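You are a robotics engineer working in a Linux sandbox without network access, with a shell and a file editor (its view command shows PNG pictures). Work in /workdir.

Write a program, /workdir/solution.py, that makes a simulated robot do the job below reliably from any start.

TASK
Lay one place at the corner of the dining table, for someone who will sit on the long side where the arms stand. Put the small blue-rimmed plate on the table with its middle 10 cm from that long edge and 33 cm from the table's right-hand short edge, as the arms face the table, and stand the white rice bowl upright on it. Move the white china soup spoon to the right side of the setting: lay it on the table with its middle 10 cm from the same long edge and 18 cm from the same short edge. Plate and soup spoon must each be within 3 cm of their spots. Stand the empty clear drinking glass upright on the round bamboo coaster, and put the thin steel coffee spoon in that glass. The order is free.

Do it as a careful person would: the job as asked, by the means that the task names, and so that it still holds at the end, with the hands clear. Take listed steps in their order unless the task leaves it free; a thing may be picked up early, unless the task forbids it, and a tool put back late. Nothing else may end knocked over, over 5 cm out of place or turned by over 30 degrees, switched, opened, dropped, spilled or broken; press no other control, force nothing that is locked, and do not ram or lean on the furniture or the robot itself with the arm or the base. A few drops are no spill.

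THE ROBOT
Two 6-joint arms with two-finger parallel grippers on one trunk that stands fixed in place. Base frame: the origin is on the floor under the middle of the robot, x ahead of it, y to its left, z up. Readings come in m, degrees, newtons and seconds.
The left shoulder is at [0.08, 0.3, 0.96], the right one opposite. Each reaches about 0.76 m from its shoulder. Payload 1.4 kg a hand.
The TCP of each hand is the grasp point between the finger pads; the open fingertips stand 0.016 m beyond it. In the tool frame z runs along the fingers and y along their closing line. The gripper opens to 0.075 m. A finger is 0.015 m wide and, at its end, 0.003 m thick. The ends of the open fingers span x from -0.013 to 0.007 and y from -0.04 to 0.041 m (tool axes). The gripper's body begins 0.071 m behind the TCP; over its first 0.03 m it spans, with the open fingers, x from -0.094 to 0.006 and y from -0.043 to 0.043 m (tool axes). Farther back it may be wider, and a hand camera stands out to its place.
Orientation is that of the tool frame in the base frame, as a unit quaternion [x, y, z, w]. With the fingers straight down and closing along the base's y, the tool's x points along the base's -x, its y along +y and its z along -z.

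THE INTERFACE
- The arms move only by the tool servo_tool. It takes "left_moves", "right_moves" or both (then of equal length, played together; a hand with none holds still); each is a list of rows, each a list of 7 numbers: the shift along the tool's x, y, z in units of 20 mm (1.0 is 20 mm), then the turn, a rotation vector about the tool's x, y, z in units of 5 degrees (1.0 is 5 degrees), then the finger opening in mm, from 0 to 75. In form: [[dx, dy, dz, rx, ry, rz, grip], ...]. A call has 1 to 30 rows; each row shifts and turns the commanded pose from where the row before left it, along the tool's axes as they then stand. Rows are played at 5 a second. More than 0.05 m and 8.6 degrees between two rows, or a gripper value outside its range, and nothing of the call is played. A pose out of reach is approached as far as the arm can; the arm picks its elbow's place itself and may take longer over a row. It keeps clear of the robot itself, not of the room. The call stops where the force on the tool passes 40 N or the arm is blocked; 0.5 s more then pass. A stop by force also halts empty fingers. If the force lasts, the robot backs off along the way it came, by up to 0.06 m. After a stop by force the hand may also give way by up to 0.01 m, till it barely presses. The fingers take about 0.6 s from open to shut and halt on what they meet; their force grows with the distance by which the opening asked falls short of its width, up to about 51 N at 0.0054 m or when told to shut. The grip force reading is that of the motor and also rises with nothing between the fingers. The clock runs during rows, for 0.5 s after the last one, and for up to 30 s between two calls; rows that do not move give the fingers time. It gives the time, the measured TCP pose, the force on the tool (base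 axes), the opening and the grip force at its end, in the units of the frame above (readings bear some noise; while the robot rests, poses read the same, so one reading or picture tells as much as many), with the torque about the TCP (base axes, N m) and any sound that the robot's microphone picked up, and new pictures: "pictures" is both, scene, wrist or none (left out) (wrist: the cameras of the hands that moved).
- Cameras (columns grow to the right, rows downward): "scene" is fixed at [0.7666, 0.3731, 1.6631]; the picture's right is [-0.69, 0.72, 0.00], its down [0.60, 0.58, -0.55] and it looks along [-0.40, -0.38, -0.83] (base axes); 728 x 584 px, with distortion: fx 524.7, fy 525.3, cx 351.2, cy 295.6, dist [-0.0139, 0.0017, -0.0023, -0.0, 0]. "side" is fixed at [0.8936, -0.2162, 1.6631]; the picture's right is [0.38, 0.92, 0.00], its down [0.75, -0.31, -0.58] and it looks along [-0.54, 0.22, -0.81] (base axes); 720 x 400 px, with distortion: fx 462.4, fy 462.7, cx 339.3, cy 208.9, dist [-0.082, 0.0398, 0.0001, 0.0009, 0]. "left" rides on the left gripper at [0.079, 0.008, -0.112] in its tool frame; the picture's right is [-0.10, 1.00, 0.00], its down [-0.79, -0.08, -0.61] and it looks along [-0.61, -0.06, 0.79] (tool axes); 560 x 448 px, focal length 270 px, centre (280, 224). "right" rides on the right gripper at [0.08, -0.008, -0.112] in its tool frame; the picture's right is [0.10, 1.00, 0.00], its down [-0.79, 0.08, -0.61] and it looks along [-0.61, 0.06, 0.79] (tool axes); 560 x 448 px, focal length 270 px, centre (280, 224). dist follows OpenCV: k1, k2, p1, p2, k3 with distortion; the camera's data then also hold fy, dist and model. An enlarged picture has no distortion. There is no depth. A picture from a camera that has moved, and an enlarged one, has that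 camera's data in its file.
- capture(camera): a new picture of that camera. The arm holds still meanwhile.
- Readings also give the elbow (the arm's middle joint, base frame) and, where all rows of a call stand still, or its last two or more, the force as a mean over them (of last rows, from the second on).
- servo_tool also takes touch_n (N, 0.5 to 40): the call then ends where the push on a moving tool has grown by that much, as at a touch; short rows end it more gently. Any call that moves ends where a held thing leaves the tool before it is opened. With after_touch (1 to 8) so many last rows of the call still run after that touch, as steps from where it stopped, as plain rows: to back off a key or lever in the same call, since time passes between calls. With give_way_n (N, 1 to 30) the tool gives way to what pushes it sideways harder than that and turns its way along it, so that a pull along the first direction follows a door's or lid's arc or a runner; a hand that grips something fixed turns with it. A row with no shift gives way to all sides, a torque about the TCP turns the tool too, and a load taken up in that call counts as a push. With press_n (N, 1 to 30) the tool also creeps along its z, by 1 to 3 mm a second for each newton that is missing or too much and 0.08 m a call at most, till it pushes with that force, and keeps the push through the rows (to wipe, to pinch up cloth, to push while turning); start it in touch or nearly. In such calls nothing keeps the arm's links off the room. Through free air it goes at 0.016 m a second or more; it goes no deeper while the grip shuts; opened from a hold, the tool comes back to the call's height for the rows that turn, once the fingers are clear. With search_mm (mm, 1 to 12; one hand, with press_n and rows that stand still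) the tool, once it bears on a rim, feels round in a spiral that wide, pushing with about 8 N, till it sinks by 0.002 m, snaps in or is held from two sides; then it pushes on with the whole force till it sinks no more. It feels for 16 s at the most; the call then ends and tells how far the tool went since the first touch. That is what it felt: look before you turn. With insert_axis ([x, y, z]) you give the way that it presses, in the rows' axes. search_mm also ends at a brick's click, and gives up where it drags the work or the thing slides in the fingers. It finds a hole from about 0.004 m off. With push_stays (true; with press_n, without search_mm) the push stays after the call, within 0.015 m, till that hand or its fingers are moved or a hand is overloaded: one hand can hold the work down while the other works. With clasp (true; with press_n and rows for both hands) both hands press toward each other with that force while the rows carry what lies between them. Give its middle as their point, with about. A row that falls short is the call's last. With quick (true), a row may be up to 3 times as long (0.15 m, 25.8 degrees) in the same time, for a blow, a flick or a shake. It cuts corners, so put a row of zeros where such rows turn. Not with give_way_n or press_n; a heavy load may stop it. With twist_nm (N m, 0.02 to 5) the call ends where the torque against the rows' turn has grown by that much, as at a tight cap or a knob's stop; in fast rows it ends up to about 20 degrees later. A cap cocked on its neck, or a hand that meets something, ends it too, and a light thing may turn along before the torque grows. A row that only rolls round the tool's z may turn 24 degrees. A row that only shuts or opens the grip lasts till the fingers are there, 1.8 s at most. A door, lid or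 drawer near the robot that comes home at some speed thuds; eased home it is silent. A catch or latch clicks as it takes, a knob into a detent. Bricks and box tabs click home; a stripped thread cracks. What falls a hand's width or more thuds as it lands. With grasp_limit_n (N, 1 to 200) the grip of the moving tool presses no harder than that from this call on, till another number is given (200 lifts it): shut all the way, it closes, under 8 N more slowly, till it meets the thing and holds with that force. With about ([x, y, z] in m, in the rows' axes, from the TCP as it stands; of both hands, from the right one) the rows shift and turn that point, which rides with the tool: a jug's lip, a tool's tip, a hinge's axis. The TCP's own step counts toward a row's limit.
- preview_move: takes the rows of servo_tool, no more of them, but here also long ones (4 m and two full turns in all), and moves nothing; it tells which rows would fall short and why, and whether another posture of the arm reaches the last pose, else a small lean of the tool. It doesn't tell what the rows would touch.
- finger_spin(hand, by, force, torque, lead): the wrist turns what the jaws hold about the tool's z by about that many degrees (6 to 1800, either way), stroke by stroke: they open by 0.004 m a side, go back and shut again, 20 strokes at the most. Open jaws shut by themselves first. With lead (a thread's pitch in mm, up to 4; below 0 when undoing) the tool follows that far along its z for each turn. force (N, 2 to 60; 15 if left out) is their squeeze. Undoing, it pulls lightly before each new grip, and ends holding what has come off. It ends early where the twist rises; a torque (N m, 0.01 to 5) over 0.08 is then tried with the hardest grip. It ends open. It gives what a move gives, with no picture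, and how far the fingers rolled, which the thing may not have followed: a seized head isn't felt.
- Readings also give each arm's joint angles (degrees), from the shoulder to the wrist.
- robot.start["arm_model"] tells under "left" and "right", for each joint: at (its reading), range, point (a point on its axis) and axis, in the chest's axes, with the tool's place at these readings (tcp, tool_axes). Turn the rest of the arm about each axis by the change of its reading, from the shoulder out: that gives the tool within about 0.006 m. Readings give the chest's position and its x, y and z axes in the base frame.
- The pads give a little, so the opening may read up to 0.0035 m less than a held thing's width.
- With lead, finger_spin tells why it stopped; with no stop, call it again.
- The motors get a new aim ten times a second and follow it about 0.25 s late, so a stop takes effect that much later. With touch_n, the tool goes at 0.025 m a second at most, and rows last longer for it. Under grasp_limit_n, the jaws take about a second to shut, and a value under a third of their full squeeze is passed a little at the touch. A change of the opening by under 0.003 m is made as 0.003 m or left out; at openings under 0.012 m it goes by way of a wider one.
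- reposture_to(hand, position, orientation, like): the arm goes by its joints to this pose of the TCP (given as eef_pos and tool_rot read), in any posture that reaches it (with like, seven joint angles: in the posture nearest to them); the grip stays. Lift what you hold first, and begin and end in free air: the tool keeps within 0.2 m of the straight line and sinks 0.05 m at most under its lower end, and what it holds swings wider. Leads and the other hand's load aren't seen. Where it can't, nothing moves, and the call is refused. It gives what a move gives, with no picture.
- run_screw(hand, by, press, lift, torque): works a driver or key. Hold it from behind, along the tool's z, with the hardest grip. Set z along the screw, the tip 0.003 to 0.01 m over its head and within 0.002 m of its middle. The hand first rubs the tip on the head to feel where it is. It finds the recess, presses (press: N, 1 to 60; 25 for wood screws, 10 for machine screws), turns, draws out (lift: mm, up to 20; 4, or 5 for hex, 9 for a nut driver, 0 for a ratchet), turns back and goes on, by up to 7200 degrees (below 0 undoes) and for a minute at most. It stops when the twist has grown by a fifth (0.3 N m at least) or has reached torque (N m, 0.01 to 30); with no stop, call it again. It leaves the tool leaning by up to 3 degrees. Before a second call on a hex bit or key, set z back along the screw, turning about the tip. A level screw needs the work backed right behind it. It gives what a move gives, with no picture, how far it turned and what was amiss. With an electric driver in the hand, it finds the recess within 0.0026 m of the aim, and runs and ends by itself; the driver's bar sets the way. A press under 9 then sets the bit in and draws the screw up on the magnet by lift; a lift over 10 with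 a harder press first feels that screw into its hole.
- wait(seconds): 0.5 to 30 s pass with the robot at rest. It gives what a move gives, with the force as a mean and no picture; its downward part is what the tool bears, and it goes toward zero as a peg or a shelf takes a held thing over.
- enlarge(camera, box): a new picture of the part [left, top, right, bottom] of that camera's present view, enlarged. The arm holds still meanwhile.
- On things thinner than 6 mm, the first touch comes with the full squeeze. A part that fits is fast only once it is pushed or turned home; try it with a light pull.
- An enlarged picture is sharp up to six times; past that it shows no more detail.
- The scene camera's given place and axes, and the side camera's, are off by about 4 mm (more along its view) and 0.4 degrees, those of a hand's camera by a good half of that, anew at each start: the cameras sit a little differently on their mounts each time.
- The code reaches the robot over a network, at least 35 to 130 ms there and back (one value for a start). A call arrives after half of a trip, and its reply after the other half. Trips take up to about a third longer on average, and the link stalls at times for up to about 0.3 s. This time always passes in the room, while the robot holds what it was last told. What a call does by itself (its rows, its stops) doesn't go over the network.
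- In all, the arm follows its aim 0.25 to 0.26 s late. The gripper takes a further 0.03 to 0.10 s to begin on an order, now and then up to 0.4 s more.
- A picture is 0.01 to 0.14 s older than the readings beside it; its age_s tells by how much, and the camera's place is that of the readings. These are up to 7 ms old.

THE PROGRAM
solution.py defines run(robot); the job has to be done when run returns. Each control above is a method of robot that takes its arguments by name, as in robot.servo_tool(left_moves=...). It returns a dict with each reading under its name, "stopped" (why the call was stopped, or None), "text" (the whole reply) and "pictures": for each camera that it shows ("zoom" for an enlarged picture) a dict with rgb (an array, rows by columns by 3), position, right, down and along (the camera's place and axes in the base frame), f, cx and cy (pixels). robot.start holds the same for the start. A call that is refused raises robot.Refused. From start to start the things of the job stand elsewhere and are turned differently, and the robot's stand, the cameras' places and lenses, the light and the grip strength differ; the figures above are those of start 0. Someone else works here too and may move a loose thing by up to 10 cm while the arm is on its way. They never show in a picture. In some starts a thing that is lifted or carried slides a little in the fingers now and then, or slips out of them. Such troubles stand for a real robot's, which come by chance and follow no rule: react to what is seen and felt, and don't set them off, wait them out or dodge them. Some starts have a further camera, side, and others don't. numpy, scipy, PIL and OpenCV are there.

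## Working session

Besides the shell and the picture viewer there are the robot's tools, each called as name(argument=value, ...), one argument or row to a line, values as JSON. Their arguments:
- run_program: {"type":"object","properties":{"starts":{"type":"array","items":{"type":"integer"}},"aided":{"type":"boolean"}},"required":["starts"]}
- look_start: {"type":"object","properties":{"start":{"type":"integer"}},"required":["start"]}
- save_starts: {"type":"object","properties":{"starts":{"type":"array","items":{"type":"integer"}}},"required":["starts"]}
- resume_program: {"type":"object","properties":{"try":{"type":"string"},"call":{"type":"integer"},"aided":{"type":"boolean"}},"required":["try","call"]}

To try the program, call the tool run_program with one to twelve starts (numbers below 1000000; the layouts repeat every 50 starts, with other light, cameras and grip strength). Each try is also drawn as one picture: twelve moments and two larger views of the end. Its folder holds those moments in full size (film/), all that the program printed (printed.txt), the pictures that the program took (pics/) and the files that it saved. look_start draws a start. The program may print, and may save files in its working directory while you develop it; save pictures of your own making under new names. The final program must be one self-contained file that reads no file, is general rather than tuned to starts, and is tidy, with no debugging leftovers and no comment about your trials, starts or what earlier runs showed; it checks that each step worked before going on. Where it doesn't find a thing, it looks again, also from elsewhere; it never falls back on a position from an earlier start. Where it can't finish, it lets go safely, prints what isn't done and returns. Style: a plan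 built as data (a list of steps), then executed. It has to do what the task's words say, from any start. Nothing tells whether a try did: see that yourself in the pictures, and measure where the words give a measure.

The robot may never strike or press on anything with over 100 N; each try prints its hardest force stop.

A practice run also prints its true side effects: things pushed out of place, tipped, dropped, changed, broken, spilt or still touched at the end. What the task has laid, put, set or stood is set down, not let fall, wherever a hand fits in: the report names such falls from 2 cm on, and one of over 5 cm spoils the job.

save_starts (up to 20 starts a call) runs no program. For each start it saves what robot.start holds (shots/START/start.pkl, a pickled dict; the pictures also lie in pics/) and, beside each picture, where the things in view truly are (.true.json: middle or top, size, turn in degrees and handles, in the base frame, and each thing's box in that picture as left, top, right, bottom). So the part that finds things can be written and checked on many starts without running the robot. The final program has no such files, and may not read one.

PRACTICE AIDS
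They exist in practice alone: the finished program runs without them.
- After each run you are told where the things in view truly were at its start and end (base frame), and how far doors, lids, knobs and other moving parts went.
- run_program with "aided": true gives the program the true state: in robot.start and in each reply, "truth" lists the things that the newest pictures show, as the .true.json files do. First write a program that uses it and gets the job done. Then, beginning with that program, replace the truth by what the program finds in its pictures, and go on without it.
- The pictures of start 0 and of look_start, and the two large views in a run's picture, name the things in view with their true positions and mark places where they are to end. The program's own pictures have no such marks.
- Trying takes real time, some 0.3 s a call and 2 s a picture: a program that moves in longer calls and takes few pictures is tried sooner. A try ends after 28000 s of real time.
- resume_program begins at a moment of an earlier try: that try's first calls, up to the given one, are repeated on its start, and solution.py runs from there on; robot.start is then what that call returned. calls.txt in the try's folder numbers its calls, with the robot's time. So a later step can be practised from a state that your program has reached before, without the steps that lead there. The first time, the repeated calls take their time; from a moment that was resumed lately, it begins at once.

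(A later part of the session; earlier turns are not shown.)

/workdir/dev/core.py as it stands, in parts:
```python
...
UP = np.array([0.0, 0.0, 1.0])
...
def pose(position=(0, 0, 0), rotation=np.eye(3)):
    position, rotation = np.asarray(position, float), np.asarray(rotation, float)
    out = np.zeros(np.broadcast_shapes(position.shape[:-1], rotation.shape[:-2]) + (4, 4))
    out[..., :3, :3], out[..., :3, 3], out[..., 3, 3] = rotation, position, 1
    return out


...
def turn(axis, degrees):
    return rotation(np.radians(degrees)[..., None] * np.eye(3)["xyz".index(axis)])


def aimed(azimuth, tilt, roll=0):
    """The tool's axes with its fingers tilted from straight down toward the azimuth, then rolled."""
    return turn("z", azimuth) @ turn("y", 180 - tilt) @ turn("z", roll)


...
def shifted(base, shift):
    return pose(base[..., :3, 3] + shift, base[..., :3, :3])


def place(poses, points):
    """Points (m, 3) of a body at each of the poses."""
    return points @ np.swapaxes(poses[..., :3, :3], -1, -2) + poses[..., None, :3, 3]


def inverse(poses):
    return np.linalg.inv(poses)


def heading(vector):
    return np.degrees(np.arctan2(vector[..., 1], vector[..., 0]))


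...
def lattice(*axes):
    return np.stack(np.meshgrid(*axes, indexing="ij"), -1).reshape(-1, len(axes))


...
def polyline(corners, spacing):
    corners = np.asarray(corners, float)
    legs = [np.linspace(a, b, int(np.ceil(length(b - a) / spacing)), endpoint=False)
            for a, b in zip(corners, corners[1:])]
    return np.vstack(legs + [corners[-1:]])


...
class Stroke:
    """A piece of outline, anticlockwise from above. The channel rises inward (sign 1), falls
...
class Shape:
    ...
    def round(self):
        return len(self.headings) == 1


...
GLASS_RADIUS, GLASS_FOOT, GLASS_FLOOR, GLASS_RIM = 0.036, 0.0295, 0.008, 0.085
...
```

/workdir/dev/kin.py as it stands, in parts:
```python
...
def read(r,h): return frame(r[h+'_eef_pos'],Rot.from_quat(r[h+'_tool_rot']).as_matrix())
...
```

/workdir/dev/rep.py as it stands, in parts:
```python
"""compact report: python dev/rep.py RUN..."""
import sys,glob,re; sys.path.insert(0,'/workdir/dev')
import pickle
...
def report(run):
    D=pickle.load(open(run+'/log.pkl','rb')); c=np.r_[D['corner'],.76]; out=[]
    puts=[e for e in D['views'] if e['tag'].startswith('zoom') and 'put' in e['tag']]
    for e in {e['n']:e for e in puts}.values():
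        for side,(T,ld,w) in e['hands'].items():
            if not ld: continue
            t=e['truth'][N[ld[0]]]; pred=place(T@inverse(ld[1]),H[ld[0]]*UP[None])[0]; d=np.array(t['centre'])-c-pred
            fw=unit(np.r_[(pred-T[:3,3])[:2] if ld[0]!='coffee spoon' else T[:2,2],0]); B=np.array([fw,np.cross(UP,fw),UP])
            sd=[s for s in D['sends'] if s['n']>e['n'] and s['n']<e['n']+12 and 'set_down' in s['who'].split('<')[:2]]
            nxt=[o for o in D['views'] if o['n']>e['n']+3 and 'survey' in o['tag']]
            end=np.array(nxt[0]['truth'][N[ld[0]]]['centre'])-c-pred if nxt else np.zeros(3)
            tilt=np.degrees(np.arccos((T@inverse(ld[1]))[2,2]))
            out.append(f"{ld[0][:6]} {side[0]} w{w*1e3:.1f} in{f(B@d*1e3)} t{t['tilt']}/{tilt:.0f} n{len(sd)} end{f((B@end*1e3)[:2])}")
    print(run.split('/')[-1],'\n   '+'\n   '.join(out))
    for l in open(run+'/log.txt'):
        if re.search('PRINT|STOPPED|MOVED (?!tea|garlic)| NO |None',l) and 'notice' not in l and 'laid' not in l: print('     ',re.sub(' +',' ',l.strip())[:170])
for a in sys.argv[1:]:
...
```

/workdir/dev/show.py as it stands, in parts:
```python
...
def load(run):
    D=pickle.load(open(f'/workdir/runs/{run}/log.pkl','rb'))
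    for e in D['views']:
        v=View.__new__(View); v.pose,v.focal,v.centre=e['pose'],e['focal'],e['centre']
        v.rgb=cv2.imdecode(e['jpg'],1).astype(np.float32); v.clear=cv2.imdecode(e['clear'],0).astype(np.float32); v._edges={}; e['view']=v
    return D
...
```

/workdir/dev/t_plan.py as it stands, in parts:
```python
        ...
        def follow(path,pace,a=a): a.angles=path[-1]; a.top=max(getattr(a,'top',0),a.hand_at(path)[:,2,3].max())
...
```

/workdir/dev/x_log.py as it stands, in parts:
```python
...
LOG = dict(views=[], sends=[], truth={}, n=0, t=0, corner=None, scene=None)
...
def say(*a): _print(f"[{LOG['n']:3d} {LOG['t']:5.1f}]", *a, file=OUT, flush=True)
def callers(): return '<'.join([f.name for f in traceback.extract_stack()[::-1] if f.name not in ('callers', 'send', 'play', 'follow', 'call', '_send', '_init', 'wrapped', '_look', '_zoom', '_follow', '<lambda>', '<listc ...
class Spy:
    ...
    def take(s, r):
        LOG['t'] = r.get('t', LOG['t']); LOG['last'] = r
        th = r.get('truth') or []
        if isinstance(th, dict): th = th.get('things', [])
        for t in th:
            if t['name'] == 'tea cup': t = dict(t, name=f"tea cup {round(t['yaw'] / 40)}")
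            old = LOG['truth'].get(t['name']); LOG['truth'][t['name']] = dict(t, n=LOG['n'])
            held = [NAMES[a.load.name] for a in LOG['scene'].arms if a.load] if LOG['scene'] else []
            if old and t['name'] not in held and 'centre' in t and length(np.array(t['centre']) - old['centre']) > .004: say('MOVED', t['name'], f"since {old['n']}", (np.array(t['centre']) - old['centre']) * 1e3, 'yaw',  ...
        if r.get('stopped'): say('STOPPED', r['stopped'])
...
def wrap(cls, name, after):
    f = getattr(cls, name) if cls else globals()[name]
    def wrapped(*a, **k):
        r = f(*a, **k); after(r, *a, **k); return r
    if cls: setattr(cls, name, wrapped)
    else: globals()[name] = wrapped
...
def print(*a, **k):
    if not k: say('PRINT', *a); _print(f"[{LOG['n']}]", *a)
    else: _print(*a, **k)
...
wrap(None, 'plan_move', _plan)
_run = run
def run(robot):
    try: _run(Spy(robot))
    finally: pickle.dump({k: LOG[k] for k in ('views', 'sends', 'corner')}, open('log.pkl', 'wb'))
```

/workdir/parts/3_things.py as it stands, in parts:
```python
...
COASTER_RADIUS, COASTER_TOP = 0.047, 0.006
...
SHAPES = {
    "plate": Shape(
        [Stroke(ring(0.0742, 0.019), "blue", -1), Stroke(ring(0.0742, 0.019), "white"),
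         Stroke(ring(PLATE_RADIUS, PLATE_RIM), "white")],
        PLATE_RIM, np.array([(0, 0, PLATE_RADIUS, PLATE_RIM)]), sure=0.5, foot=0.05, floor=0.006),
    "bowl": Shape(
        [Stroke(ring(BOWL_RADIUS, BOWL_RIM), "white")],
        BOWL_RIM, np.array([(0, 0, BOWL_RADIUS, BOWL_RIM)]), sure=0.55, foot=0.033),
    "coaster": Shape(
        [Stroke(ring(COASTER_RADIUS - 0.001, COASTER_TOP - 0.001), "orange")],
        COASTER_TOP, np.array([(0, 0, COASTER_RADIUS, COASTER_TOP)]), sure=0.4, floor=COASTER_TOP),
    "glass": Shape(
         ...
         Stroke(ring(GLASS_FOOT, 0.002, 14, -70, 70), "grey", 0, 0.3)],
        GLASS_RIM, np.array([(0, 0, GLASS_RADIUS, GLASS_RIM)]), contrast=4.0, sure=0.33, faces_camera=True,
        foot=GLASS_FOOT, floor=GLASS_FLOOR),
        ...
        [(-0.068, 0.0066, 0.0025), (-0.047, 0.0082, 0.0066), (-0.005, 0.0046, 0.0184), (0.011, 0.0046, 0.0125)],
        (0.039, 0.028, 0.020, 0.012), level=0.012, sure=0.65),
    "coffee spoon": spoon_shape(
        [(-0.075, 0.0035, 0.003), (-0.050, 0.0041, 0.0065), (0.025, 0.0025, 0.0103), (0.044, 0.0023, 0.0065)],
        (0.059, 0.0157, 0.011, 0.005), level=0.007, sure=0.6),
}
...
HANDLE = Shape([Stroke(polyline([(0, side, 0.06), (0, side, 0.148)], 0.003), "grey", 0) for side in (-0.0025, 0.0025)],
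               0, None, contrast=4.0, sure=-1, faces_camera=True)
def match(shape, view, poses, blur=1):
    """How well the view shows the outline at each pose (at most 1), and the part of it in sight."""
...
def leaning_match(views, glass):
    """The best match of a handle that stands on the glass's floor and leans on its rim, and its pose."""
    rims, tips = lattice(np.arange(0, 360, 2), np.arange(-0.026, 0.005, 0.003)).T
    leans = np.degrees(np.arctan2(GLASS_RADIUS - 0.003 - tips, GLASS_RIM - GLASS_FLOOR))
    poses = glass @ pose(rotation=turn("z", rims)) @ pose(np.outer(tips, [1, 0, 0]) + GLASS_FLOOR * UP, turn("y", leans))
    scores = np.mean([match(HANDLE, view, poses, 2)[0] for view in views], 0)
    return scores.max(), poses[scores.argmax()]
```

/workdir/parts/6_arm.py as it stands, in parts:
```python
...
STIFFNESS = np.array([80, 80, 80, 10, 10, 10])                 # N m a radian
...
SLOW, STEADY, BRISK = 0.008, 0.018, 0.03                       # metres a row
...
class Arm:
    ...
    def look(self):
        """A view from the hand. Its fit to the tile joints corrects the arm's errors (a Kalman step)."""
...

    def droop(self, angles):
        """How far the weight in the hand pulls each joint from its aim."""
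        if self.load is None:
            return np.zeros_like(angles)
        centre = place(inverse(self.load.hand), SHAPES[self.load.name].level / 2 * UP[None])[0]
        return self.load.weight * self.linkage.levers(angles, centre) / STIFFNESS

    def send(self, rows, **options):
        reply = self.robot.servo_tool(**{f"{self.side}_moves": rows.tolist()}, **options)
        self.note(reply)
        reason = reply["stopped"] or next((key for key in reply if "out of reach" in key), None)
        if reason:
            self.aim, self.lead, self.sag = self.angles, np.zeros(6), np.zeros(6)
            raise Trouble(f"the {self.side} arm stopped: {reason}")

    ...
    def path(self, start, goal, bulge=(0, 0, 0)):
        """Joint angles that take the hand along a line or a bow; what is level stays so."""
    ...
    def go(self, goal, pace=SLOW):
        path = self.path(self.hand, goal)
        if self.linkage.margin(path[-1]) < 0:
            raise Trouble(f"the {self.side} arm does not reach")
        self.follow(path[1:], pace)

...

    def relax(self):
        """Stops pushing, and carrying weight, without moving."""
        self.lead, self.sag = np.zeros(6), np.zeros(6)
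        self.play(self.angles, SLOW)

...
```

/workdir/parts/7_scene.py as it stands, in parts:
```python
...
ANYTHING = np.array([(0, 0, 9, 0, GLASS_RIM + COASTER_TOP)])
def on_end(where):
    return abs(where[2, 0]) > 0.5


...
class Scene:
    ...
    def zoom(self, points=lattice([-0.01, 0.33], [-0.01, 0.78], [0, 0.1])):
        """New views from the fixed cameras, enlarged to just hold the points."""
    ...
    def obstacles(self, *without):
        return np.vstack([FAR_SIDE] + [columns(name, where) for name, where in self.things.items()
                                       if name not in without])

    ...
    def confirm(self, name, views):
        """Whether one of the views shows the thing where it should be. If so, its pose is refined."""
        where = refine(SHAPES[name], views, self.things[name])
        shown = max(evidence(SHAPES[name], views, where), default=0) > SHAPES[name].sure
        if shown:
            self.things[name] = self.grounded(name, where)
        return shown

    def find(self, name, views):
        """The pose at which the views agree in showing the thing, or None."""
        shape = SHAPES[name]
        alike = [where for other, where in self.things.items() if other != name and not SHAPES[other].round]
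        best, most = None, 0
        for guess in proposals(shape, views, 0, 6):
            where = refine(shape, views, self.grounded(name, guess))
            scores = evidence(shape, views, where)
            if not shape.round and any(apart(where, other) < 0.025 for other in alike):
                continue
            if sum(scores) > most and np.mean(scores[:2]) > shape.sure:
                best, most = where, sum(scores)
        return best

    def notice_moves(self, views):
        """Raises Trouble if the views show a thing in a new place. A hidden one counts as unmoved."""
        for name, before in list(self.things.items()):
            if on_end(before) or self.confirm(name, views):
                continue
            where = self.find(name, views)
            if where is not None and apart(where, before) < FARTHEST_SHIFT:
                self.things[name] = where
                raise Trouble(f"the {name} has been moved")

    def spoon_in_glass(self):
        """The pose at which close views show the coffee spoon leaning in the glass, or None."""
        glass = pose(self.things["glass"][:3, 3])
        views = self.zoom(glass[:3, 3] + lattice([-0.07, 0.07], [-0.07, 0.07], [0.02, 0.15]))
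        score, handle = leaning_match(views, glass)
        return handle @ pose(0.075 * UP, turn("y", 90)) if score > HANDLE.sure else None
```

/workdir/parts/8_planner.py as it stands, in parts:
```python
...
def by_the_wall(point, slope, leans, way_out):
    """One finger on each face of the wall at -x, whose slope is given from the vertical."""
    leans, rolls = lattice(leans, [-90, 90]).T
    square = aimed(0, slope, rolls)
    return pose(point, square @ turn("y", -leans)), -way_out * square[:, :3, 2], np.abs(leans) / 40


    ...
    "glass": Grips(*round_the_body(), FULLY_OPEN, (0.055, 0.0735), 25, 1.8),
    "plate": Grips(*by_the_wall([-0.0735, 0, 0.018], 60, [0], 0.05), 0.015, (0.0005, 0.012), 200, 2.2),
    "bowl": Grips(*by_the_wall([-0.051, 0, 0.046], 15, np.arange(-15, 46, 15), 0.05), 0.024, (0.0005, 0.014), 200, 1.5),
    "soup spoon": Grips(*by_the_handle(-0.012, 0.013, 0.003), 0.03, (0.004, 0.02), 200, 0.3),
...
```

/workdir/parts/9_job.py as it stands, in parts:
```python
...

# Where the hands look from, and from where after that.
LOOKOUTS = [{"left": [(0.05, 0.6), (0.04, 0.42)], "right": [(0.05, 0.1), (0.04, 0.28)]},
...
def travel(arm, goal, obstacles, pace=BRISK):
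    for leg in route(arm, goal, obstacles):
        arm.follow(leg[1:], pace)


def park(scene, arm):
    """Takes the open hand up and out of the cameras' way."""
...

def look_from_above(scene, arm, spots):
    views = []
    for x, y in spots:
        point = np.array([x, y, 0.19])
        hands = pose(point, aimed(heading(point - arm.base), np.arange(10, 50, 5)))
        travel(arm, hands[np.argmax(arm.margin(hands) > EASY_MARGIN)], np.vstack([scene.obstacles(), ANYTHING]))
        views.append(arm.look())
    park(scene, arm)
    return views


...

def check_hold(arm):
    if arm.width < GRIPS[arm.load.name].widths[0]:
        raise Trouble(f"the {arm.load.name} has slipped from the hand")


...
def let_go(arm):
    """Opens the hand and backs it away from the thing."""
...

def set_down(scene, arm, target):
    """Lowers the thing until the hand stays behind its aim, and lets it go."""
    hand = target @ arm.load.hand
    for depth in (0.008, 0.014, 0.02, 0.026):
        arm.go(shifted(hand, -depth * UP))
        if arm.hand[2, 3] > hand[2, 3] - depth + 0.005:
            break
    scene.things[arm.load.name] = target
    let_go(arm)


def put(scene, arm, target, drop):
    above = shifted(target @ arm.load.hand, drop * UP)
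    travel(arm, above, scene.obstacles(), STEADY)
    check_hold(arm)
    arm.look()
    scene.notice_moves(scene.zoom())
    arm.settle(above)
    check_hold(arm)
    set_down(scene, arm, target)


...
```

View /workdir/view/g.png

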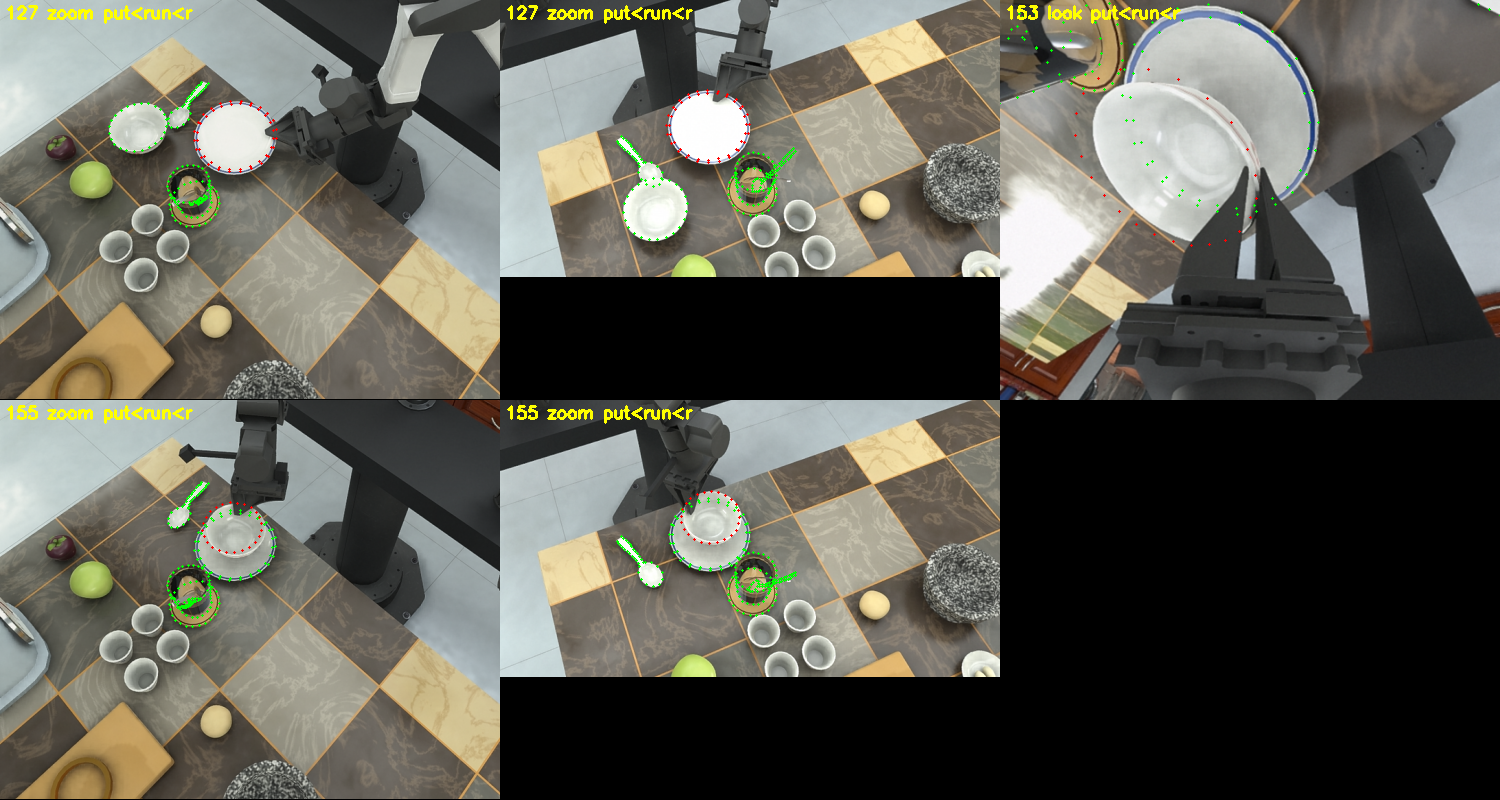

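```bash
cd /workdir && python - <<'E'
def sub(p,*pairs):
    p='/workdir/'+p; s=open(p).read()
    for a,b in pairs:
        assert a in s,(p,a); s=s.replace(a,b)
    open(p,'w').write(s)
open('/workdir/dev/ed.py','w').write('''def sub(p,*pairs):
    p='/workdir/'+p; s=open(p).read()
    for a,b in pairs:
        assert a in s,(p,a); s=s.replace(a,b)
    open(p,'w').write(s)
def cut(p,start,end,new=''):
    p='/workdir/'+p; s=open(p).read(); a=s.index(start); b=s.index(end,a) if end else len(s)
    open(p,'w').write(s[:a]+new+s[b:])
''')
import sys; sys.path.insert(0,'/workdir/dev')
from ed import *
sub('parts/3_things.py',("sure=0.5, foot=0.05, floor=0.006","sure=0.28, foot=0.05, floor=0.008"),("sure=0.55, foot","sure=0.4, foot"),("sure=0.4, floor=COASTER_TOP","sure=0.28, floor=COASTER_TOP"),
 ("sure=0.33,","sure=0.25,"),("sure=0.65)","sure=0.55)"),("sure=0.6)","sure=0.5)"),
 ("    scores = np.mean([match(HANDLE, view, poses, 2)[0] for view in views], 0)\n","    scores, in_sight = np.sum([match(HANDLE, view, poses) for view in views], 0)\n    scores /= in_sight + 0.5\n"))
cut('parts/7_scene.py',"\n    def spoon_in_glass(self)",None,'''
    def find_in_glass(self, views):
        """The pose at which the views show the coffee spoon leaning in the glass, or None."""
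        score, handle = leaning_match(views, pose(self.things["glass"][:3, 3]))
        return handle @ pose(0.075 * UP, turn("y", 90)) if score > HANDLE.sure else None


''')
sub('parts/7_scene.py',("np.mean(scores[:2]) > shape.sure:","np.mean(scores[:2]) > shape.sure + 0.12:"))
sub('parts/8_planner.py',("pose(point, square @ turn(\"y\", -leans)), -way_out","pose(point, square @ turn(\"y\", -leans)) @ pose([0.004, 0, 0]), -way_out"),
 ("0.018], 60, [0], 0.05)","0.0185], 62, [0], 0.05)"),("[-0.051, 0, 0.046], 15,","[-0.048, 0, 0.042], 20,"))
cut('parts/6_arm.py',"    def droop(self","    def send(self",'''    def levers(self, angles):
        centre = place(inverse(self.load.hand), SHAPES[self.load.name].level / 2 * UP[None])[0]
        return self.linkage.levers(angles, centre)

    def droop(self, angles):
        """How far the weight in the hand pulls each joint from its aim."""
        return self.load.weight * self.levers(angles) / STIFFNESS if self.load else np.zeros(6)

''')
sub('parts/6_arm.py',('''    def relax(self):''','''    def press(self, depth):
        """Aims the load lower, the way that the soft joints give, so that it is not dragged along
        what it stands on. Tells how far it has sunk."""
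        before, levers = self.angles, self.levers(self.angles)
        give = levers / STIFFNESS
        self.follow((before + depth * give / (levers @ give))[None], SLOW)
        return levers @ (self.angles - before)

    def relax(self):'''))
cut('parts/9_job.py',"# Where the hands look from","EMPTY =",'''# Where the hands look from (x, y, azimuth, tilt): at first, and if that has not been enough.
LOOKOUTS = [{"left": [(0.03, 0.6, -10, 20), (0.06, 0.48, -35, 50)], "right": [(0.03, 0.1, 10, 20), (0.06, 0.24, 35, 50)]},
            {"left": [(0.1, 0.68, 0, 35), (0, 0.46, -30, 25)], "right": [(0.1, 0.06, 10, 35), (0, 0.26, 30, 25)]}]
''')
cut('parts/9_job.py',"def look_from_above","def check_hold",'''def look_from_above(scene, arm, lookouts):
    views = []
    for x, y, azimuth, tilt in lookouts:
        travel(arm, pose([x, y, 0.19], aimed(azimuth, tilt)), np.vstack([scene.obstacles(), ANYTHING]))
        views.append(arm.look())
    park(scene, arm)
    return views


def survey(scene):
    """Sees whether all things are where they should be, and seeks those that are not."""
    views = scene.zoom()
    for name, where in list(scene.things.items()):
        if not on_end(where) and not scene.confirm(name, views):
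            del scene.things[name]
    if "glass" not in scene.things:
        scene.things.pop("coffee spoon", None)
    from_hands = []
    for lookouts in LOOKOUTS:
        if len(scene.things) < len(SHAPES):
            from_hands += [view for arm in scene.arms for view in look_from_above(scene, arm, lookouts[arm.side])]
            scene.seek_missing(scene.zoom() + from_hands)


''')
sub('parts/7_scene.py',('''    def notice_moves(self''','''    def seek_missing(self, views):
        for name in SHAPES:
            if name in self.things:
                continue
            where = self.find(name, views)
            if where is None and name == "coffee spoon" and "glass" in self.things:
                where = self.find_in_glass(views)
            if where is not None:
                self.things[name] = where

    def notice_moves(self'''))
cut('parts/9_job.py',"def set_down","def put(",'''def set_down(scene, arm, target):
    """Lowers the thing until it sinks no more, and lets it go."""
    arm.go(shifted(target @ arm.load.hand, 0.002 * UP))
    for _ in range(6):
        if arm.press(0.01) < 0.0055:
            break
    if not on_end(target):
        scene.things[arm.load.name] = target
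    let_go(arm)


''')
sub('dev/x_log.py',("_run = run","""_take = take
def take(scene, move):
    if move.name == 'coffee spoon' and not LOG.get('empty') and EMPTY_LOOKS:
        LOG['empty'] = 1; V = [v for a in scene.arms for v in look_from_above(scene, a, LOOKOUTS[0][a.side])]; scene.find_in_glass(scene.zoom() + V)
    _take(scene, move)
EMPTY_LOOKS = True
wrap(Arm, 'press', lambda r, a, d: say('   sank', f'{r*1e3:.1f}'))
_run = run"""),("'_follow', ","'_follow', '_confirm', '_find', '_take', "),
("            if t['name'] == 'tea cup'","            if t['name'] == 'garlic clove': continue\n            if t['name'] == 'tea cup'"))
sub('dev/rep.py',("'set_down' in s['who'].split('<')[:2]","s['who'].startswith('press')"),("print(run.split('/')[-1],'\\n   '+'\\n   '.join(out))","print(run.split('/')[-1],' | '.join(out))"),("t{t['tilt']}/{tilt:.0f} n","t{t['tilt']} n"),("{ld[0][:6]} {side[0]} w{w*1e3:.1f} in","{ld[0][:2]} {side[0]} w{w*1e3:.0f} in"))
E
python dev/build.py dev/x_log.py && python dev/t_plan.py | awk '{print length($0)>140||/OPEN|TROUBLE/ ? $0 : ""}' | grep .
```

```text
awk: cmd. line:1: {print length($0)>140||/OPEN|TROUBLE/ ? $0 : ""}
awk: cmd. line:1:                      ^ syntax error
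Traceback (most recent call last):
  File "/workdir/dev/t_plan.py", line 40, in <module>
    t0=time.time(); print(f'{s:2d}',play(fake(s)),f'{time.time()-t0:.0f}s',flush=True)
                    ~~~~~^^^^^^^^^^^^^^^^^^^^^^^^^^^^^^^^^^^^^^^^^^^^^^^^^^^^^^^^^^^^^
BrokenPipeError: [Errno 32] Broken pipe
Exception ignored on flushing sys.stdout:
BrokenPipeError: [Errno 32] Broken pipe
```

run_program(
  starts=[3,4,5,6,7,8],
  aided=true,
)

```text
start 3: the program ran to its end; ended at 286 s after 179 calls; force stops 0; side effects: none; picture: runs/009_start3/film.png
truly, at the start (base frame, m): small plate middle [0.57, 0.22, 0.771], turned 0.0 degrees; child rice bowl middle [0.586, -0.182, 0.788], turned 154.0 degrees; china spoon middle [0.407, 0.211, 0.769], turned 90.0 degrees; juice glass middle [0.423, -0.21, 0.803], turned 169.0 degrees; bamboo coaster middle [0.6, 0.03, 0.763], turned 0.0 degrees; coffee spoon middle [0.461, -0.017, 0.765], turned 73.0 degrees; mangosteen middle [0.71, -0.24, 0.782], turned 0.0 degrees; filled dough ball middle [0.715, 0.22, 0.78], turned 0.0 degrees; guava middle [0.71, -0.13, 0.793], turned 0.0 degrees; stone mortar middle [0.75, 0.38, 0.796], turned 0.0 degrees; tea cup middle [0.685, 0.08, 0.783], turned 0.0 degrees; tea cup middle [0.685, 0.01, 0.783], turned 80.0 degrees; tea cup middle [0.753, 0.08, 0.783], turned 40.0 degrees
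truly, at the end (base frame, m): small plate middle [0.462, -0.002, 0.771], turned -19.0 degrees; child rice bowl middle [0.458, -0.002, 0.796], turned -166.0 degrees; china spoon middle [0.459, -0.148, 0.769], turned 0.0 degrees; juice glass middle [0.595, 0.032, 0.809], turned -167.0 degrees; bamboo coaster middle [0.6, 0.03, 0.763], turned 0.0 degrees; coffee spoon middle [0.614, 0.031, 0.834], turned 179.0 degrees
truly, parts that move: scale needle turns from 0 (shut) to 360 (open) degrees: 0.2 at the start, 0.2 to 0.2 on the way, 0.2 at the end; scale pan slides from -2 (shut) to 22 (open) mm: 0 at the start, 0 to 0 on the way, 0 at the end
[139] the bowl is no longer in its place
[179] The place is laid.

start 4: the program ran to its end; ended at 243 s after 158 calls; force stops 0; side effects: none; picture: runs/009_start4/film.png
truly, at the start (base frame, m): small plate middle [0.57, 0.17, 0.771], turned 0.0 degrees; dining table top [0.495, 0.62, 0.76], turned 0.0 degrees; child rice bowl middle [0.582, -0.2, 0.788], turned 0.0 degrees; china spoon middle [0.501, 0.014, 0.769], turned 90.0 degrees; juice glass middle [0.586, -0.327, 0.803], turned 145.0 degrees; bamboo coaster middle [0.6, -0.02, 0.763], turned 0.0 degrees; coffee spoon middle [0.434, -0.188, 0.765], turned -94.0 degrees; mangosteen middle [0.71, -0.29, 0.782], turned 0.0 degrees; guava middle [0.71, -0.18, 0.793], turned 0.0 degrees; filled dough ball middle [0.715, 0.17, 0.78], turned 0.0 degrees; stone mortar middle [0.75, 0.33, 0.796], turned 0.0 degrees; tea cup middle [0.685, -0.04, 0.783], turned 80.0 degrees; tea cup middle [0.685, 0.03, 0.783], turned 0.0 degrees; table gas stove knob middle [0.735, 0.548, 0.808], turned to 0.0 degrees (shut 0.0, open 150.0); gas lock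 lever middle [0.766, 0.534, 0.853], turned to 90.0 degrees (shut 0.0, open 90.0)
truly, at the end (base frame, m): small plate middle [0.461, -0.047, 0.771], turned -22.0 degrees; dining table top [0.495, 0.62, 0.76], turned 0.0 degrees; child rice bowl middle [0.464, -0.052, 0.796], turned -12.0 degrees; china spoon middle [0.456, -0.203, 0.769], turned 18.0 degrees; juice glass middle [0.592, -0.02, 0.809], turned 169.0 degrees; bamboo coaster middle [0.6, -0.02, 0.763], turned 0.0 degrees; coffee spoon middle [0.609, -0.017, 0.834], turned -155.0 degrees
truly, parts that move: table gas stove knob turns from 0 (shut) to 150 (open) degrees: 0 at the start, 0 to 0 on the way, 0 at the end; gas lock lever turns from 0 (shut) to 90 (open) degrees: 90 at the start, 90 to 90 on the way, 90 at the end; scale needle turns from 0 (shut) to 360 (open) degrees: 0.2 at the start, 0.2 to 0.2 on the way, 0.2 at the end; scale pan slides from -2 (shut) to 22 (open) mm: 0 at the start, 0 to 0 on the way, 0 at the end
[158] The place is laid.

start 5: the program ran to its end; ended at 288 s after 190 calls; force stops 0; side effects: none; picture: runs/009_start5/film.png
truly, at the start (base frame, m): small plate middle [0.618, 0.212, 0.771], turned -178.0 degrees; dining table top [0.545, 0.67, 0.76], turned 0.0 degrees; child rice bowl middle [0.632, -0.15, 0.788], turned 0.0 degrees; china spoon middle [0.451, 0.18, 0.769], turned 90.0 degrees; juice glass middle [0.648, -0.294, 0.803], turned -114.0 degrees; bamboo coaster middle [0.65, 0.03, 0.763], turned 0.0 degrees; coffee spoon middle [0.458, -0.162, 0.765], turned 72.0 degrees; mangosteen middle [0.76, -0.24, 0.782], turned 0.0 degrees; filled dough ball middle [0.765, 0.22, 0.78], turned 0.0 degrees; guava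 middle [0.76, -0.13, 0.793], turned 0.0 degrees; tea cup middle [0.735, 0.08, 0.783], turned 0.0 degrees; stone mortar middle [0.8, 0.38, 0.796], turned 0.0 degrees
truly, at the end (base frame, m): small plate middle [0.508, -0.001, 0.771], turned 159.0 degrees; dining table top [0.545, 0.67, 0.76], turned 0.0 degrees; child rice bowl middle [0.505, -0.003, 0.796], turned 18.0 degrees; china spoon middle [0.507, -0.15, 0.769], turned 17.0 degrees; juice glass middle [0.647, 0.025, 0.809], turned -85.0 degrees; bamboo coaster middle [0.65, 0.03, 0.763], turned 0.0 degrees; coffee spoon middle [0.661, 0.036, 0.834], turned -154.0 degrees
truly, parts that move: scale needle turns from 0 (shut) to 360 (open) degrees: 0.2 at the start, 0.2 to 0.2 on the way, 0.2 at the end; scale pan slides from -2 (shut) to 22 (open) mm: 0 at the start, 0 to 0 on the way, 0 at the end
[60] the coffee spoon is no longer in its place
[190] The place is laid.

start 6: the program ran to its end; ended at 278 s after 178 calls; force stops 0; side effects: none; picture: runs/009_start6/film.png
truly, at the start (base frame, m): small plate middle [0.57, 0.22, 0.771], turned 0.0 degrees; child rice bowl middle [0.582, -0.174, 0.788], turned -66.0 degrees; china spoon middle [0.399, 0.166, 0.769], turned 90.0 degrees; juice glass middle [0.413, -0.256, 0.803], turned -106.0 degrees; bamboo coaster middle [0.6, 0.03, 0.763], turned 0.0 degrees; coffee spoon middle [0.407, -0.012, 0.765], turned -125.0 degrees; mangosteen middle [0.71, -0.24, 0.782], turned 0.0 degrees; filled dough ball middle [0.715, 0.22, 0.78], turned 0.0 degrees; guava middle [0.71, -0.13, 0.793], turned 0.0 degrees; stone mortar middle [0.75, 0.38, 0.796], turned 0.0 degrees; tea cup middle [0.685, 0.08, 0.783], turned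 0.0 degrees; tea cup middle [0.685, 0.01, 0.783], turned 80.0 degrees; tea cup middle [0.753, 0.08, 0.783], turned 40.0 degrees
truly, at the end (base frame, m): small plate middle [0.463, 0.004, 0.771], turned -35.0 degrees; child rice bowl middle [0.462, 0.005, 0.796], turned -43.0 degrees; china spoon middle [0.457, -0.149, 0.769], turned 0.0 degrees; juice glass middle [0.596, 0.029, 0.809], turned -75.0 degrees; bamboo coaster middle [0.6, 0.03, 0.763], turned 0.0 degrees; coffee spoon middle [0.611, 0.02, 0.835], turned 148.0 degrees
truly, parts that move: scale needle turns from 0 (shut) to 360 (open) degrees: 0.2 at the start, 0.2 to 0.2 on the way, 0.2 at the end; scale pan slides from -2 (shut) to 22 (open) mm: 0 at the start, 0 to 0 on the way, 0 at the end; table gas stove knob turns from 0 (shut) to 150 (open) degrees: 0 at the start, 0 to 0 on the way, 0 at the end
[138] the bowl is no longer in its place
[178] The place is laid.

start 7: the program ran to its end; ended at 289 s after 190 calls; force stops 0; side effects: none; picture: runs/009_start7/film.png
truly, at the start (base frame, m): small plate middle [0.552, 0.279, 0.771], turned -180.0 degrees; dining table top [0.495, 0.72, 0.76], turned 0.0 degrees; child rice bowl middle [0.595, -0.097, 0.788], turned 88.0 degrees; china spoon middle [0.408, 0.271, 0.769], turned 90.0 degrees; juice glass middle [0.423, -0.227, 0.803], turned -150.0 degrees; bamboo coaster middle [0.6, 0.08, 0.763], turned 0.0 degrees; coffee spoon middle [0.42, 0.001, 0.765], turned -173.0 degrees; filled dough ball middle [0.715, 0.27, 0.78], turned 0.0 degrees; mangosteen middle [0.71, -0.19, 0.782], turned 0.0 degrees; tea cup middle [0.685, 0.13, 0.783], turned 0.0 degrees; stone mortar middle [0.75, 0.43, 0.796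], turned 0.0 degrees; tea cup middle [0.685, 0.06, 0.783], turned 80.0 degrees; guava middle [0.71, -0.08, 0.793], turned 0.0 degrees; tea cup middle [0.753, 0.13, 0.783], turned 40.0 degrees; tea cup middle [0.753, 0.06, 0.783], turned 120.0 degrees
truly, at the end (base frame, m): small plate middle [0.456, 0.052, 0.771], turned 175.0 degrees; dining table top [0.495, 0.72, 0.76], turned 0.0 degrees; child rice bowl middle [0.453, 0.057, 0.796], turned 109.0 degrees; china spoon middle [0.457, -0.098, 0.769], turned -1.0 degrees; juice glass middle [0.592, 0.083, 0.809], turned -114.0 degrees; bamboo coaster middle [0.6, 0.08, 0.763], turned 0.0 degrees; coffee spoon middle [0.603, 0.097, 0.834], turned -144.0 degrees
truly, parts that move: scale needle turns from 0 (shut) to 360 (open) degrees: 0.2 at the start, 0.2 to 0.2 on the way, 0.2 at the end; scale pan slides from -2 (shut) to 22 (open) mm: 0 at the start, 0 to 0 on the way, 0 at the end
[98] the left arm stopped: stopped in row 4 (left hand): the held thing left the tool; the commanded pose is now the measured one
[190] The place is laid.

start 8: the program ran to its end; ended at 318 s after 203 calls; force stops 0; side effects: none; picture: runs/009_start8/film.png
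truly, at the start (base frame, m): small plate middle [0.57, 0.17, 0.771], turned 0.0 degrees; dining table top [0.495, 0.62, 0.76], turned 0.0 degrees; child rice bowl middle [0.594, -0.274, 0.788], turned -8.0 degrees; china spoon middle [0.44, 0.002, 0.769], turned 90.0 degrees; juice glass middle [0.429, -0.256, 0.803], turned 147.0 degrees; bamboo coaster middle [0.6, -0.02, 0.763], turned 0.0 degrees; coffee spoon middle [0.426, -0.168, 0.765], turned -173.0 degrees; mangosteen middle [0.71, -0.29, 0.782], turned 0.0 degrees; guava middle [0.71, -0.18, 0.793], turned 0.0 degrees; filled dough ball middle [0.715, 0.17, 0.78], turned 0.0 degrees; stone mortar middle [0.75, 0.33, 0.796], turned 0.0 degrees; tea cup middle [0.685, -0.04, 0.783], turned 80.0 degrees; tea cup middle [0.685, 0.03, 0.783], turned 0.0 degrees; table gas stove knob middle [0.735, 0.548, 0.808], turned to 0.0 degrees (shut 0.0, open 150.0); gas lock lever middle [0.766, 0.534, 0.853], turned to 90.0 degrees (shut 0.0, open 90.0)
truly, at the end (base frame, m): small plate middle [0.458, -0.047, 0.771], turned -36.0 degrees; dining table top [0.495, 0.62, 0.76], turned 0.0 degrees; child rice bowl middle [0.456, -0.048, 0.796], turned 28.0 degrees; china spoon middle [0.457, -0.199, 0.769], turned 0.0 degrees; juice glass middle [0.598, -0.02, 0.809], turned 170.0 degrees; bamboo coaster middle [0.6, -0.02, 0.763], turned 0.0 degrees; coffee spoon middle [0.613, -0.012, 0.834], turned -149.0 degrees
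truly, parts that move: table gas stove knob turns from 0 (shut) to 150 (open) degrees: 0 at the start, 0 to 0 on the way, 0 at the end; gas lock lever turns from 0 (shut) to 90 (open) degrees: 90 at the start, 90 to 90 on the way, 90 at the end; scale needle turns from 0 (shut) to 360 (open) degrees: 0.2 at the start, 0.2 to 0.2 on the way, 0.2 at the end; scale pan slides from -2 (shut) to 22 (open) mm: 0 at the start, 0 to 0 on the way, 0 at the end
[138] the plate is no longer in its place
[203] The place is laid.
```

```bash
cd /workdir; cp solution.py dev/sol_009.py; python dev/rep.py 009 | cut -c1-330 | grep -v "confirm"; grep -h leaning runs/009_*/log.txt | sed 's/  */ /g' | cut -c1-100
```

```text
009_start3 gl l w69 in(-2 0 -0) t0 n2 end(-5 0) | co l w6 in(1 2 2) t78 n2 end(14 -2) | so r w10 in(-1 0 -3) t1 n1 end(0 1) | pl r w3 in(1 -2 1) t4 n1 end(1 -3) | bo r w2 in(-2 5 1) t4 n1 end(-3 3)
      [ 90 144.9] find coffee spoon None true@90 [254. 361. 74.] yaw 179.0 tilt 55 foot 9
      [136 224.7] MOVED child rice bowl since 135 [-43. -61. 0.] yaw 154.0 153.0 tilt 0
      [139 224.7] PRINT the bowl is no longer in its place
009_start4 gl r w69 in(-1 2 0) t0 n2 end(-3 2) | co r w6 in(-2 -1 0) t77 n2 end(12 -4) | so r w11 in(3 1 4) t0 n1 end(-4 0) | pl l w3 in(0 3 1) t4 n1 end(-2 5) | bo r w3 in(1 -6 -2) t2 n1 end(1 -4)
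      [ 89 140.9] find coffee spoon None true@89 [249. 363. 74.] yaw -155.0 tilt 56 foot 8
009_start5 gl r w67 in(0 -1 1) t1 n3 end(-3 -4) | co r w6 in(-1 1 1) t78 n2 end(14 5) | so r w11 in(1 1 1) t0 n1 end(-2 1) | pl l w3 in(-1 2 2) t5 n1 end(-3 -2) | bo r w7 in(1 4 1) t4 n1 end(-5 0)
      [ 57 88.2] MOVED coffee spoon since 56 [ 9. -24. 0.] yaw 72.0 72.0 tilt 0
      [ 58 88.2] MOVED coffee spoon since 57 [ 8. -20. 0.] yaw 72.0 72.0 tilt 0
      [ 59 88.2] MOVED coffee spoon since 58 [ 3. -8. 0.] yaw 72.0 72.0 tilt 0
      [ 60 88.2] PRINT the coffee spoon is no longer in its place
      [115 177.3] find coffee spoon None true@115 [251. 366. 74.] yaw -154.0 tilt 55 foot 9
009_start6 gl l w67 in(-1 -0 0) t0 n1 end(-2 -2) | co l w6 in(-2 -0 0) t78 n1 end(12 -2) | so r w11 in(-0 2 1) t1 n1 end(-0 1) | pl l w4 in(-0 5 1) t2 n1 end(-2 5) | bo r w4 in(-1 3 -1) t3 n1 end(-1 1)
      [ 87 138.7] find coffee spoon None true@87 [251. 350. 75.] yaw 148.0 tilt 64 foot 7
      [135 217.1] MOVED child rice bowl since 134 [32. 42. 0.] yaw -66.0 -67.0 tilt 0
      [138 217.1] PRINT the bowl is no longer in its place
009_start7 gl l w68 in(-2 1 -0) t2 n1 end(-5 2) | co r w6 in(-0 1 -1) t78 n1 end(12 6) | so l w11 in(-1 2 0) t1 n1 end(-1 2) | pl r w2 in(1 5 1) t2 n1 end(-1 6) | bo r w8 in(1 7 -1) t2 n1 end(1 7)
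      [ 88 134.7] find coffee spoon None true@88 [243. 377. 74.] yaw -144.0 tilt 55 foot 9
      [ 98 150.8] STOPPED stopped in row 4 (left hand): the held thing left the tool; the commanded pose is now the measured one
      [ 98 150.8] PRINT the left arm stopped: stopped in row 4 (left hand): the held thing left the tool; the commanded pose is now the measured one
009_start8 gl l w67 in(-3 -1 -0) t0 n1 end(-11 2) | gl r w69 in(-1 3 -1) t1 n1 end(-4 1) | co r w6 in(-1 0 -1) t78 n1 end(12 -2) | so r w11 in(1 1 1) t0 n2 end(-3 -0) | pl l w4 in(-2 1 2) t3 n1 end(-8 2) | bo r w7 in(-1 4 0) t4 n1 end(-6 3)
      [110 170.2] find coffee spoon None true@110 [253. 368. 74.] yaw -149.0 tilt 54 foot 10
      [135 212.6] MOVED small plate since 134 [12. 58. 0.] yaw 0.0 1.0 tilt 0
      [136 212.6] MOVED small plate since 135 [ 3. 13. 0.] yaw 1.0 1.0 tilt 0
      [138 212.6] PRINT the plate is no longer in its place
[ 52 81.3] leaning 0.07 heading 144 tilt 67 true@52 [101. 313. 5.] yaw 73.0 tilt 0 foot 0
[ 90 144.9] leaning 0.39 heading -180 tilt 53 true@90 [254. 361. 74.] yaw 179.0 tilt 55 foot 9
[ 54 82.4] leaning 0.07 heading 112 tilt 64 true@54 [ 74. 192. 5.] yaw -94.0 tilt 0 foot 0
[ 89 140.9] leaning 0.24 heading -158 tilt 54 true@89 [249. 363. 74.] yaw -155.0 tilt 56 foot 8
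[ 56 83.9] leaning 0.16 heading 140 tilt 55 true@56 [ 48. 168. 5.] yaw 72.0 tilt 0 foot 0
[115 177.3] leaning 0.33 heading -144 tilt 55 true@115 [251. 366. 74.] yaw -154.0 tilt 55 foot 9
[ 52 81.3] leaning 0.14 heading 142 tilt 54 true@52 [ 47. 318. 5.] yaw -125.0 tilt 0 foot 0
[ 87 138.7] leaning 0.32 heading 140 tilt 54 true@87 [251. 350. 75.] yaw 148.0 tilt 64 foot 7
[ 51 77.2] leaning 0.10 heading -160 tilt 67 true@51 [ 60. 281. 5.] yaw -173.0 tilt 0 foot 0
[ 88 134.7] leaning 0.25 heading -144 tilt 62 true@88 [243. 377. 74.] yaw -144.0 tilt 55 foot 9
[ 76 115.3] leaning 0.12 heading 114 tilt 60 true@76 [ 66. 212. 5.] yaw -173.0 tilt 0 foot 0
[110 170.2] leaning 0.35 heading -150 tilt 53 true@110 [253. 368. 74.] yaw -149.0 tilt 54 foot 10
```

```bash
cd /workdir && cat > dev/lg.sh <<'E'
#!/bin/bash
# lg.sh RUN from to
awk -v a=$2 -v b=$3 '{s=$0; sub(/^\[ */,"",s); n=s+0; if(n>=a&&n<=b) print}' /workdir/runs/$1/log.txt | grep -v "confirm.*\(survey\|notice\).* OK" | sed 's/  */ /g; s/\[ /[/g; s/<run//g; s/ F \[.*//' | cut -c1-150
E
chmod +x dev/lg.sh; dev/lg.sh 009_start7 94 104; echo; dev/lg.sh 009_start8 24 42; grep -h sank runs/009_*/log.txt | awk '{printf "%s ",$NF}'
```

```text
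[94 144.0] l go<take<take at [47.7 535.9 46.3] miss [-0.9 0.8 -0.4] [0. -0.2 -0. ] w 30.0
[95 145.8] l go<take<take at [48.9 534.7 18.5] miss [0.3 -0.4 -1.1] [0. -0.1 -0.1] w 30.0
[96 147.1] l grip 0 w 10.9 N 49.8 at [49. 534.8 18.2]
[97 149.1] l go<take<take at [47.9 534.2 43.6] miss [-0.7 -0.9 -1. ] [0. 0.4 0.3] w 10.9
[98 150.8] STOPPED stopped in row 4 (left hand): the held thing left the tool; the commanded pose is now the measured one
[98 150.8] PRINT the left arm stopped: stopped in row 4 (left hand): the held thing left the tool; the commanded pose is now the measured one
[100 153.1] l grip 0.03 w 30.0 N 0.1 at [52. 502.1 43.3]
[101 155.5] l go<let_go<free_hand at [51.3 502.4 86.7] miss [-1.1 0.4 -1.7] [0.1 0.2 -0.3] w 30.0
[102 157.1] l go<park<free_hand at [51.5 502.4 128.7] miss [0.3 0.1 -1.3] [0.1 0.4 0. ] w 30.0
[103 159.9] l travel<park<free_hand at [-50. 675. 259.4] miss [-0.3 -2.1 0.3] [0.4 0.1 -0. ] w 74.8

[24 38.6] l go<take<take at [69. 130.4 41.8] miss [2. 1.1 -0.2] [0. -0.3 0.2] w 74.9
[25 40.0] l grip 0 w 67.3 N 21.8 at [69. 130. 42.1]
[26 42.6] l go<take<take at [67.4 128.2 63.5] miss [0.4 -1. -3.5] [0.1 0.1 -0.2] w 67.3
[27 47.3] l travel<put at [229. 363.5 70. ] miss [-0. -0.9 -3. ] [0.3 0.1 -0.4] w 67.3
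[28 47.3] l look 66 change [-1.1 -1.7 -2. ] [0.2 0.2 -0.1] sd [0.8 0.7 0.4]
[31 49.4] l go<settle<put at [229.9 363.2 71.5] miss [0.8 -1.3 -1.5] [-0.3 -0.3 0.1] w 67.3
[32 51.4] l go<set_down<put at [231. 363.7 56.8] miss [1.9 -0.8 6.8] [-0.5 -0.5 -0. ] w 67.3
[33 52.8] l press<set_down<put at [228.1 366.4 52.7] miss [2.3 -0.6 5.3] [-0.4 -0.7 -0. ] w 67.3
[33 52.8] sank 4.5
[35 55.2] l grip 0.075 w 74.9 N 0.0 at [224.1 368.9 48.6]
[36 58.3] l go<let_go<set_down at [179.5 394. 92.5] miss [0.6 -1.2 -2.5] [0.3 0.4 -0. ] w 74.9
[37 59.9] l go<park<free_hand at [179.7 394.5 127.5] miss [0.2 0.6 -2.5] [0.3 0.3 0.1] w 74.9
[38 64.1] l travel<park<free_hand at [-49.1 784.9 256.8] miss [0.4 -0.4 -2.5] [-0.3 0.3 -0. ] w 74.9
[40 64.1] PLAN glass right cost 0.1 direct q [29.6 48.6 87.9 -8.5 90.7 -0.1] -> [28.3 50.6 84.2 -6.7 89.6 -1. ]
[41 68.8] r travel<take<take at [172.9 333.8 91.8] miss [-0.4 -0.5 -1.2] [-0.1 0.2 0.1] w 74.9
[42 68.8] r look 126 change [-1.4 0.3 -0.5] [-0.1 0.1 0. ] sd [0.3 0.3 0.4]
6.0 0.1 7.2 0.1 0.7 4.3 2.0 5.7 0.3 5.6 0.4 4.4 1.3 0.7 6.5 6.7 0.6 10.1 0.5 3.0 0.4 3.5 4.2 2.4 4.0 2.5 1.5 5.1 3.9 2.1 4.8 1.0 4.5 1.3 4.7 5.7 0.4 4.3 3.1 
```

```bash
cd /workdir && cat > dev/t_lean.py <<'E'
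import sys,glob; sys.path.insert(0,'/workdir/dev')
import lib,show,core
from core import *
np.set_printoptions(precision=2,suppress=True,linewidth=200)
def sets(runs):
    for run in runs:
        D=show.load(run); E=D['views']
        for i,e in enumerate(E):
            if e['tag'].startswith('zoom') and i>4 and 'look_from' in E[i-1]['tag'] and 'glass' in e['things'] and e['n']>40:
                V=[x['view'] for x in E[i-4:i+2] if x['n']<=e['n']]; t=e['truth']['coffee spoon']
                inside=t['centre'][2]>.81
                if inside and 'coffee spoon' in e['things']: continue
                yield run,V,pose(e['things']['glass'][:3,3]),inside,t['yaw']
def lean(V,glass,H,tipr,blur,k,top=None):
    rims,tips=lattice(np.arange(0,360,1),tipr).T
    leans=np.degrees(np.arctan2(GLASS_RADIUS-0.003-tips,GLASS_RIM-GLASS_FLOOR))
    poses=glass@pose(rotation=turn("z",rims))@pose(np.outer(tips,[1,0,0])+GLASS_FLOOR*UP,turn("y",leans))
    M=np.array([match(H,v,poses,blur) for v in V]); s=M[:,0].sum(0)/(M[:,1].sum(0)+k)
    return s.max(),heading(-poses[s.argmax()][:3,2])
if __name__=='__main__':
  S=list(sets([r.split('/')[-1] for a in sys.argv[1:] for r in sorted(glob.glob(f'/workdir/runs/{a}*'))]))
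  for w,z0,ch,c,tipr,blur in [(.0025,.06,'grey',4,np.arange(-.026,.005,.003),1),(.0025,.06,'grey',4,np.arange(-.028,-.015,.002),1),(.0025,.08,'grey',4,np.arange(-.028,-.015,.002),1),(.0032,.08,'grey',4,np.arange(-.028,-.015,.002),1),(.0025,.08,'grey',2,np.arange(-.028,-.015,.002),1),(.0025,.08,'white',2,np.arange(-.028,-.015,.002),1),(.0025,.08,'grey',2,np.arange(-.028,-.015,.002),.6),(.002,.08,'grey',2,np.arange(-.028,-.015,.002),.6)]:
    H=Shape([Stroke(polyline([(0,s,z0),(0,s,.148)],.003),ch,0) for s in(-w,w)],0,None,contrast=c,faces_camera=True)
    R=[(i,*lean(V,g,H,tipr,blur,.5),y) for r,V,g,i,y in S]
    print(w,z0,ch,c,len(tipr),blur,'pos',np.sort([r[1] for r in R if r[0]])[:6],'neg',np.sort([r[1] for r in R if not r[0]])[-4:],'herr',max(abs((r[2]-r[3]+180)%360-180) for r in R if r[0]).round())
E
python dev/t_lean.py 009
```

```text
0.0025 0.06 grey 4 11 1 pos [0.24 0.25 0.32 0.33 0.35 0.41] neg [0.12 0.14 0.15 0.16] herr 10.0
0.0025 0.06 grey 4 7 1 pos [0.24 0.26 0.33 0.33 0.35 0.43] neg [0.12 0.15 0.15 0.17] herr 10.0
0.0025 0.08 grey 4 7 1 pos [0.31 0.31 0.38 0.39 0.39 0.49] neg [0.14 0.15 0.15 0.18] herr 10.0
0.0032 0.08 grey 4 7 1 pos [0.27 0.34 0.34 0.37 0.37 0.5 ] neg [0.12 0.13 0.13 0.14] herr 8.0
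0.0025 0.08 grey 2 7 1 pos [0.35 0.35 0.4  0.42 0.44 0.54] neg [0.15 0.17 0.17 0.19] herr 10.0
0.0025 0.08 white 2 7 1 pos [0.32 0.33 0.4  0.43 0.45 0.5 ] neg [0.12 0.16 0.17 0.19] herr 11.0
0.0025 0.08 grey 2 7 0.6 pos [0.31 0.33 0.37 0.37 0.37 0.52] neg [0.15 0.15 0.15 0.18] herr 10.0
0.002 0.08 grey 2 7 0.6 pos [0.28 0.34 0.37 0.38 0.41 0.42] neg [0.14 0.14 0.16 0.17] herr 10.0
```

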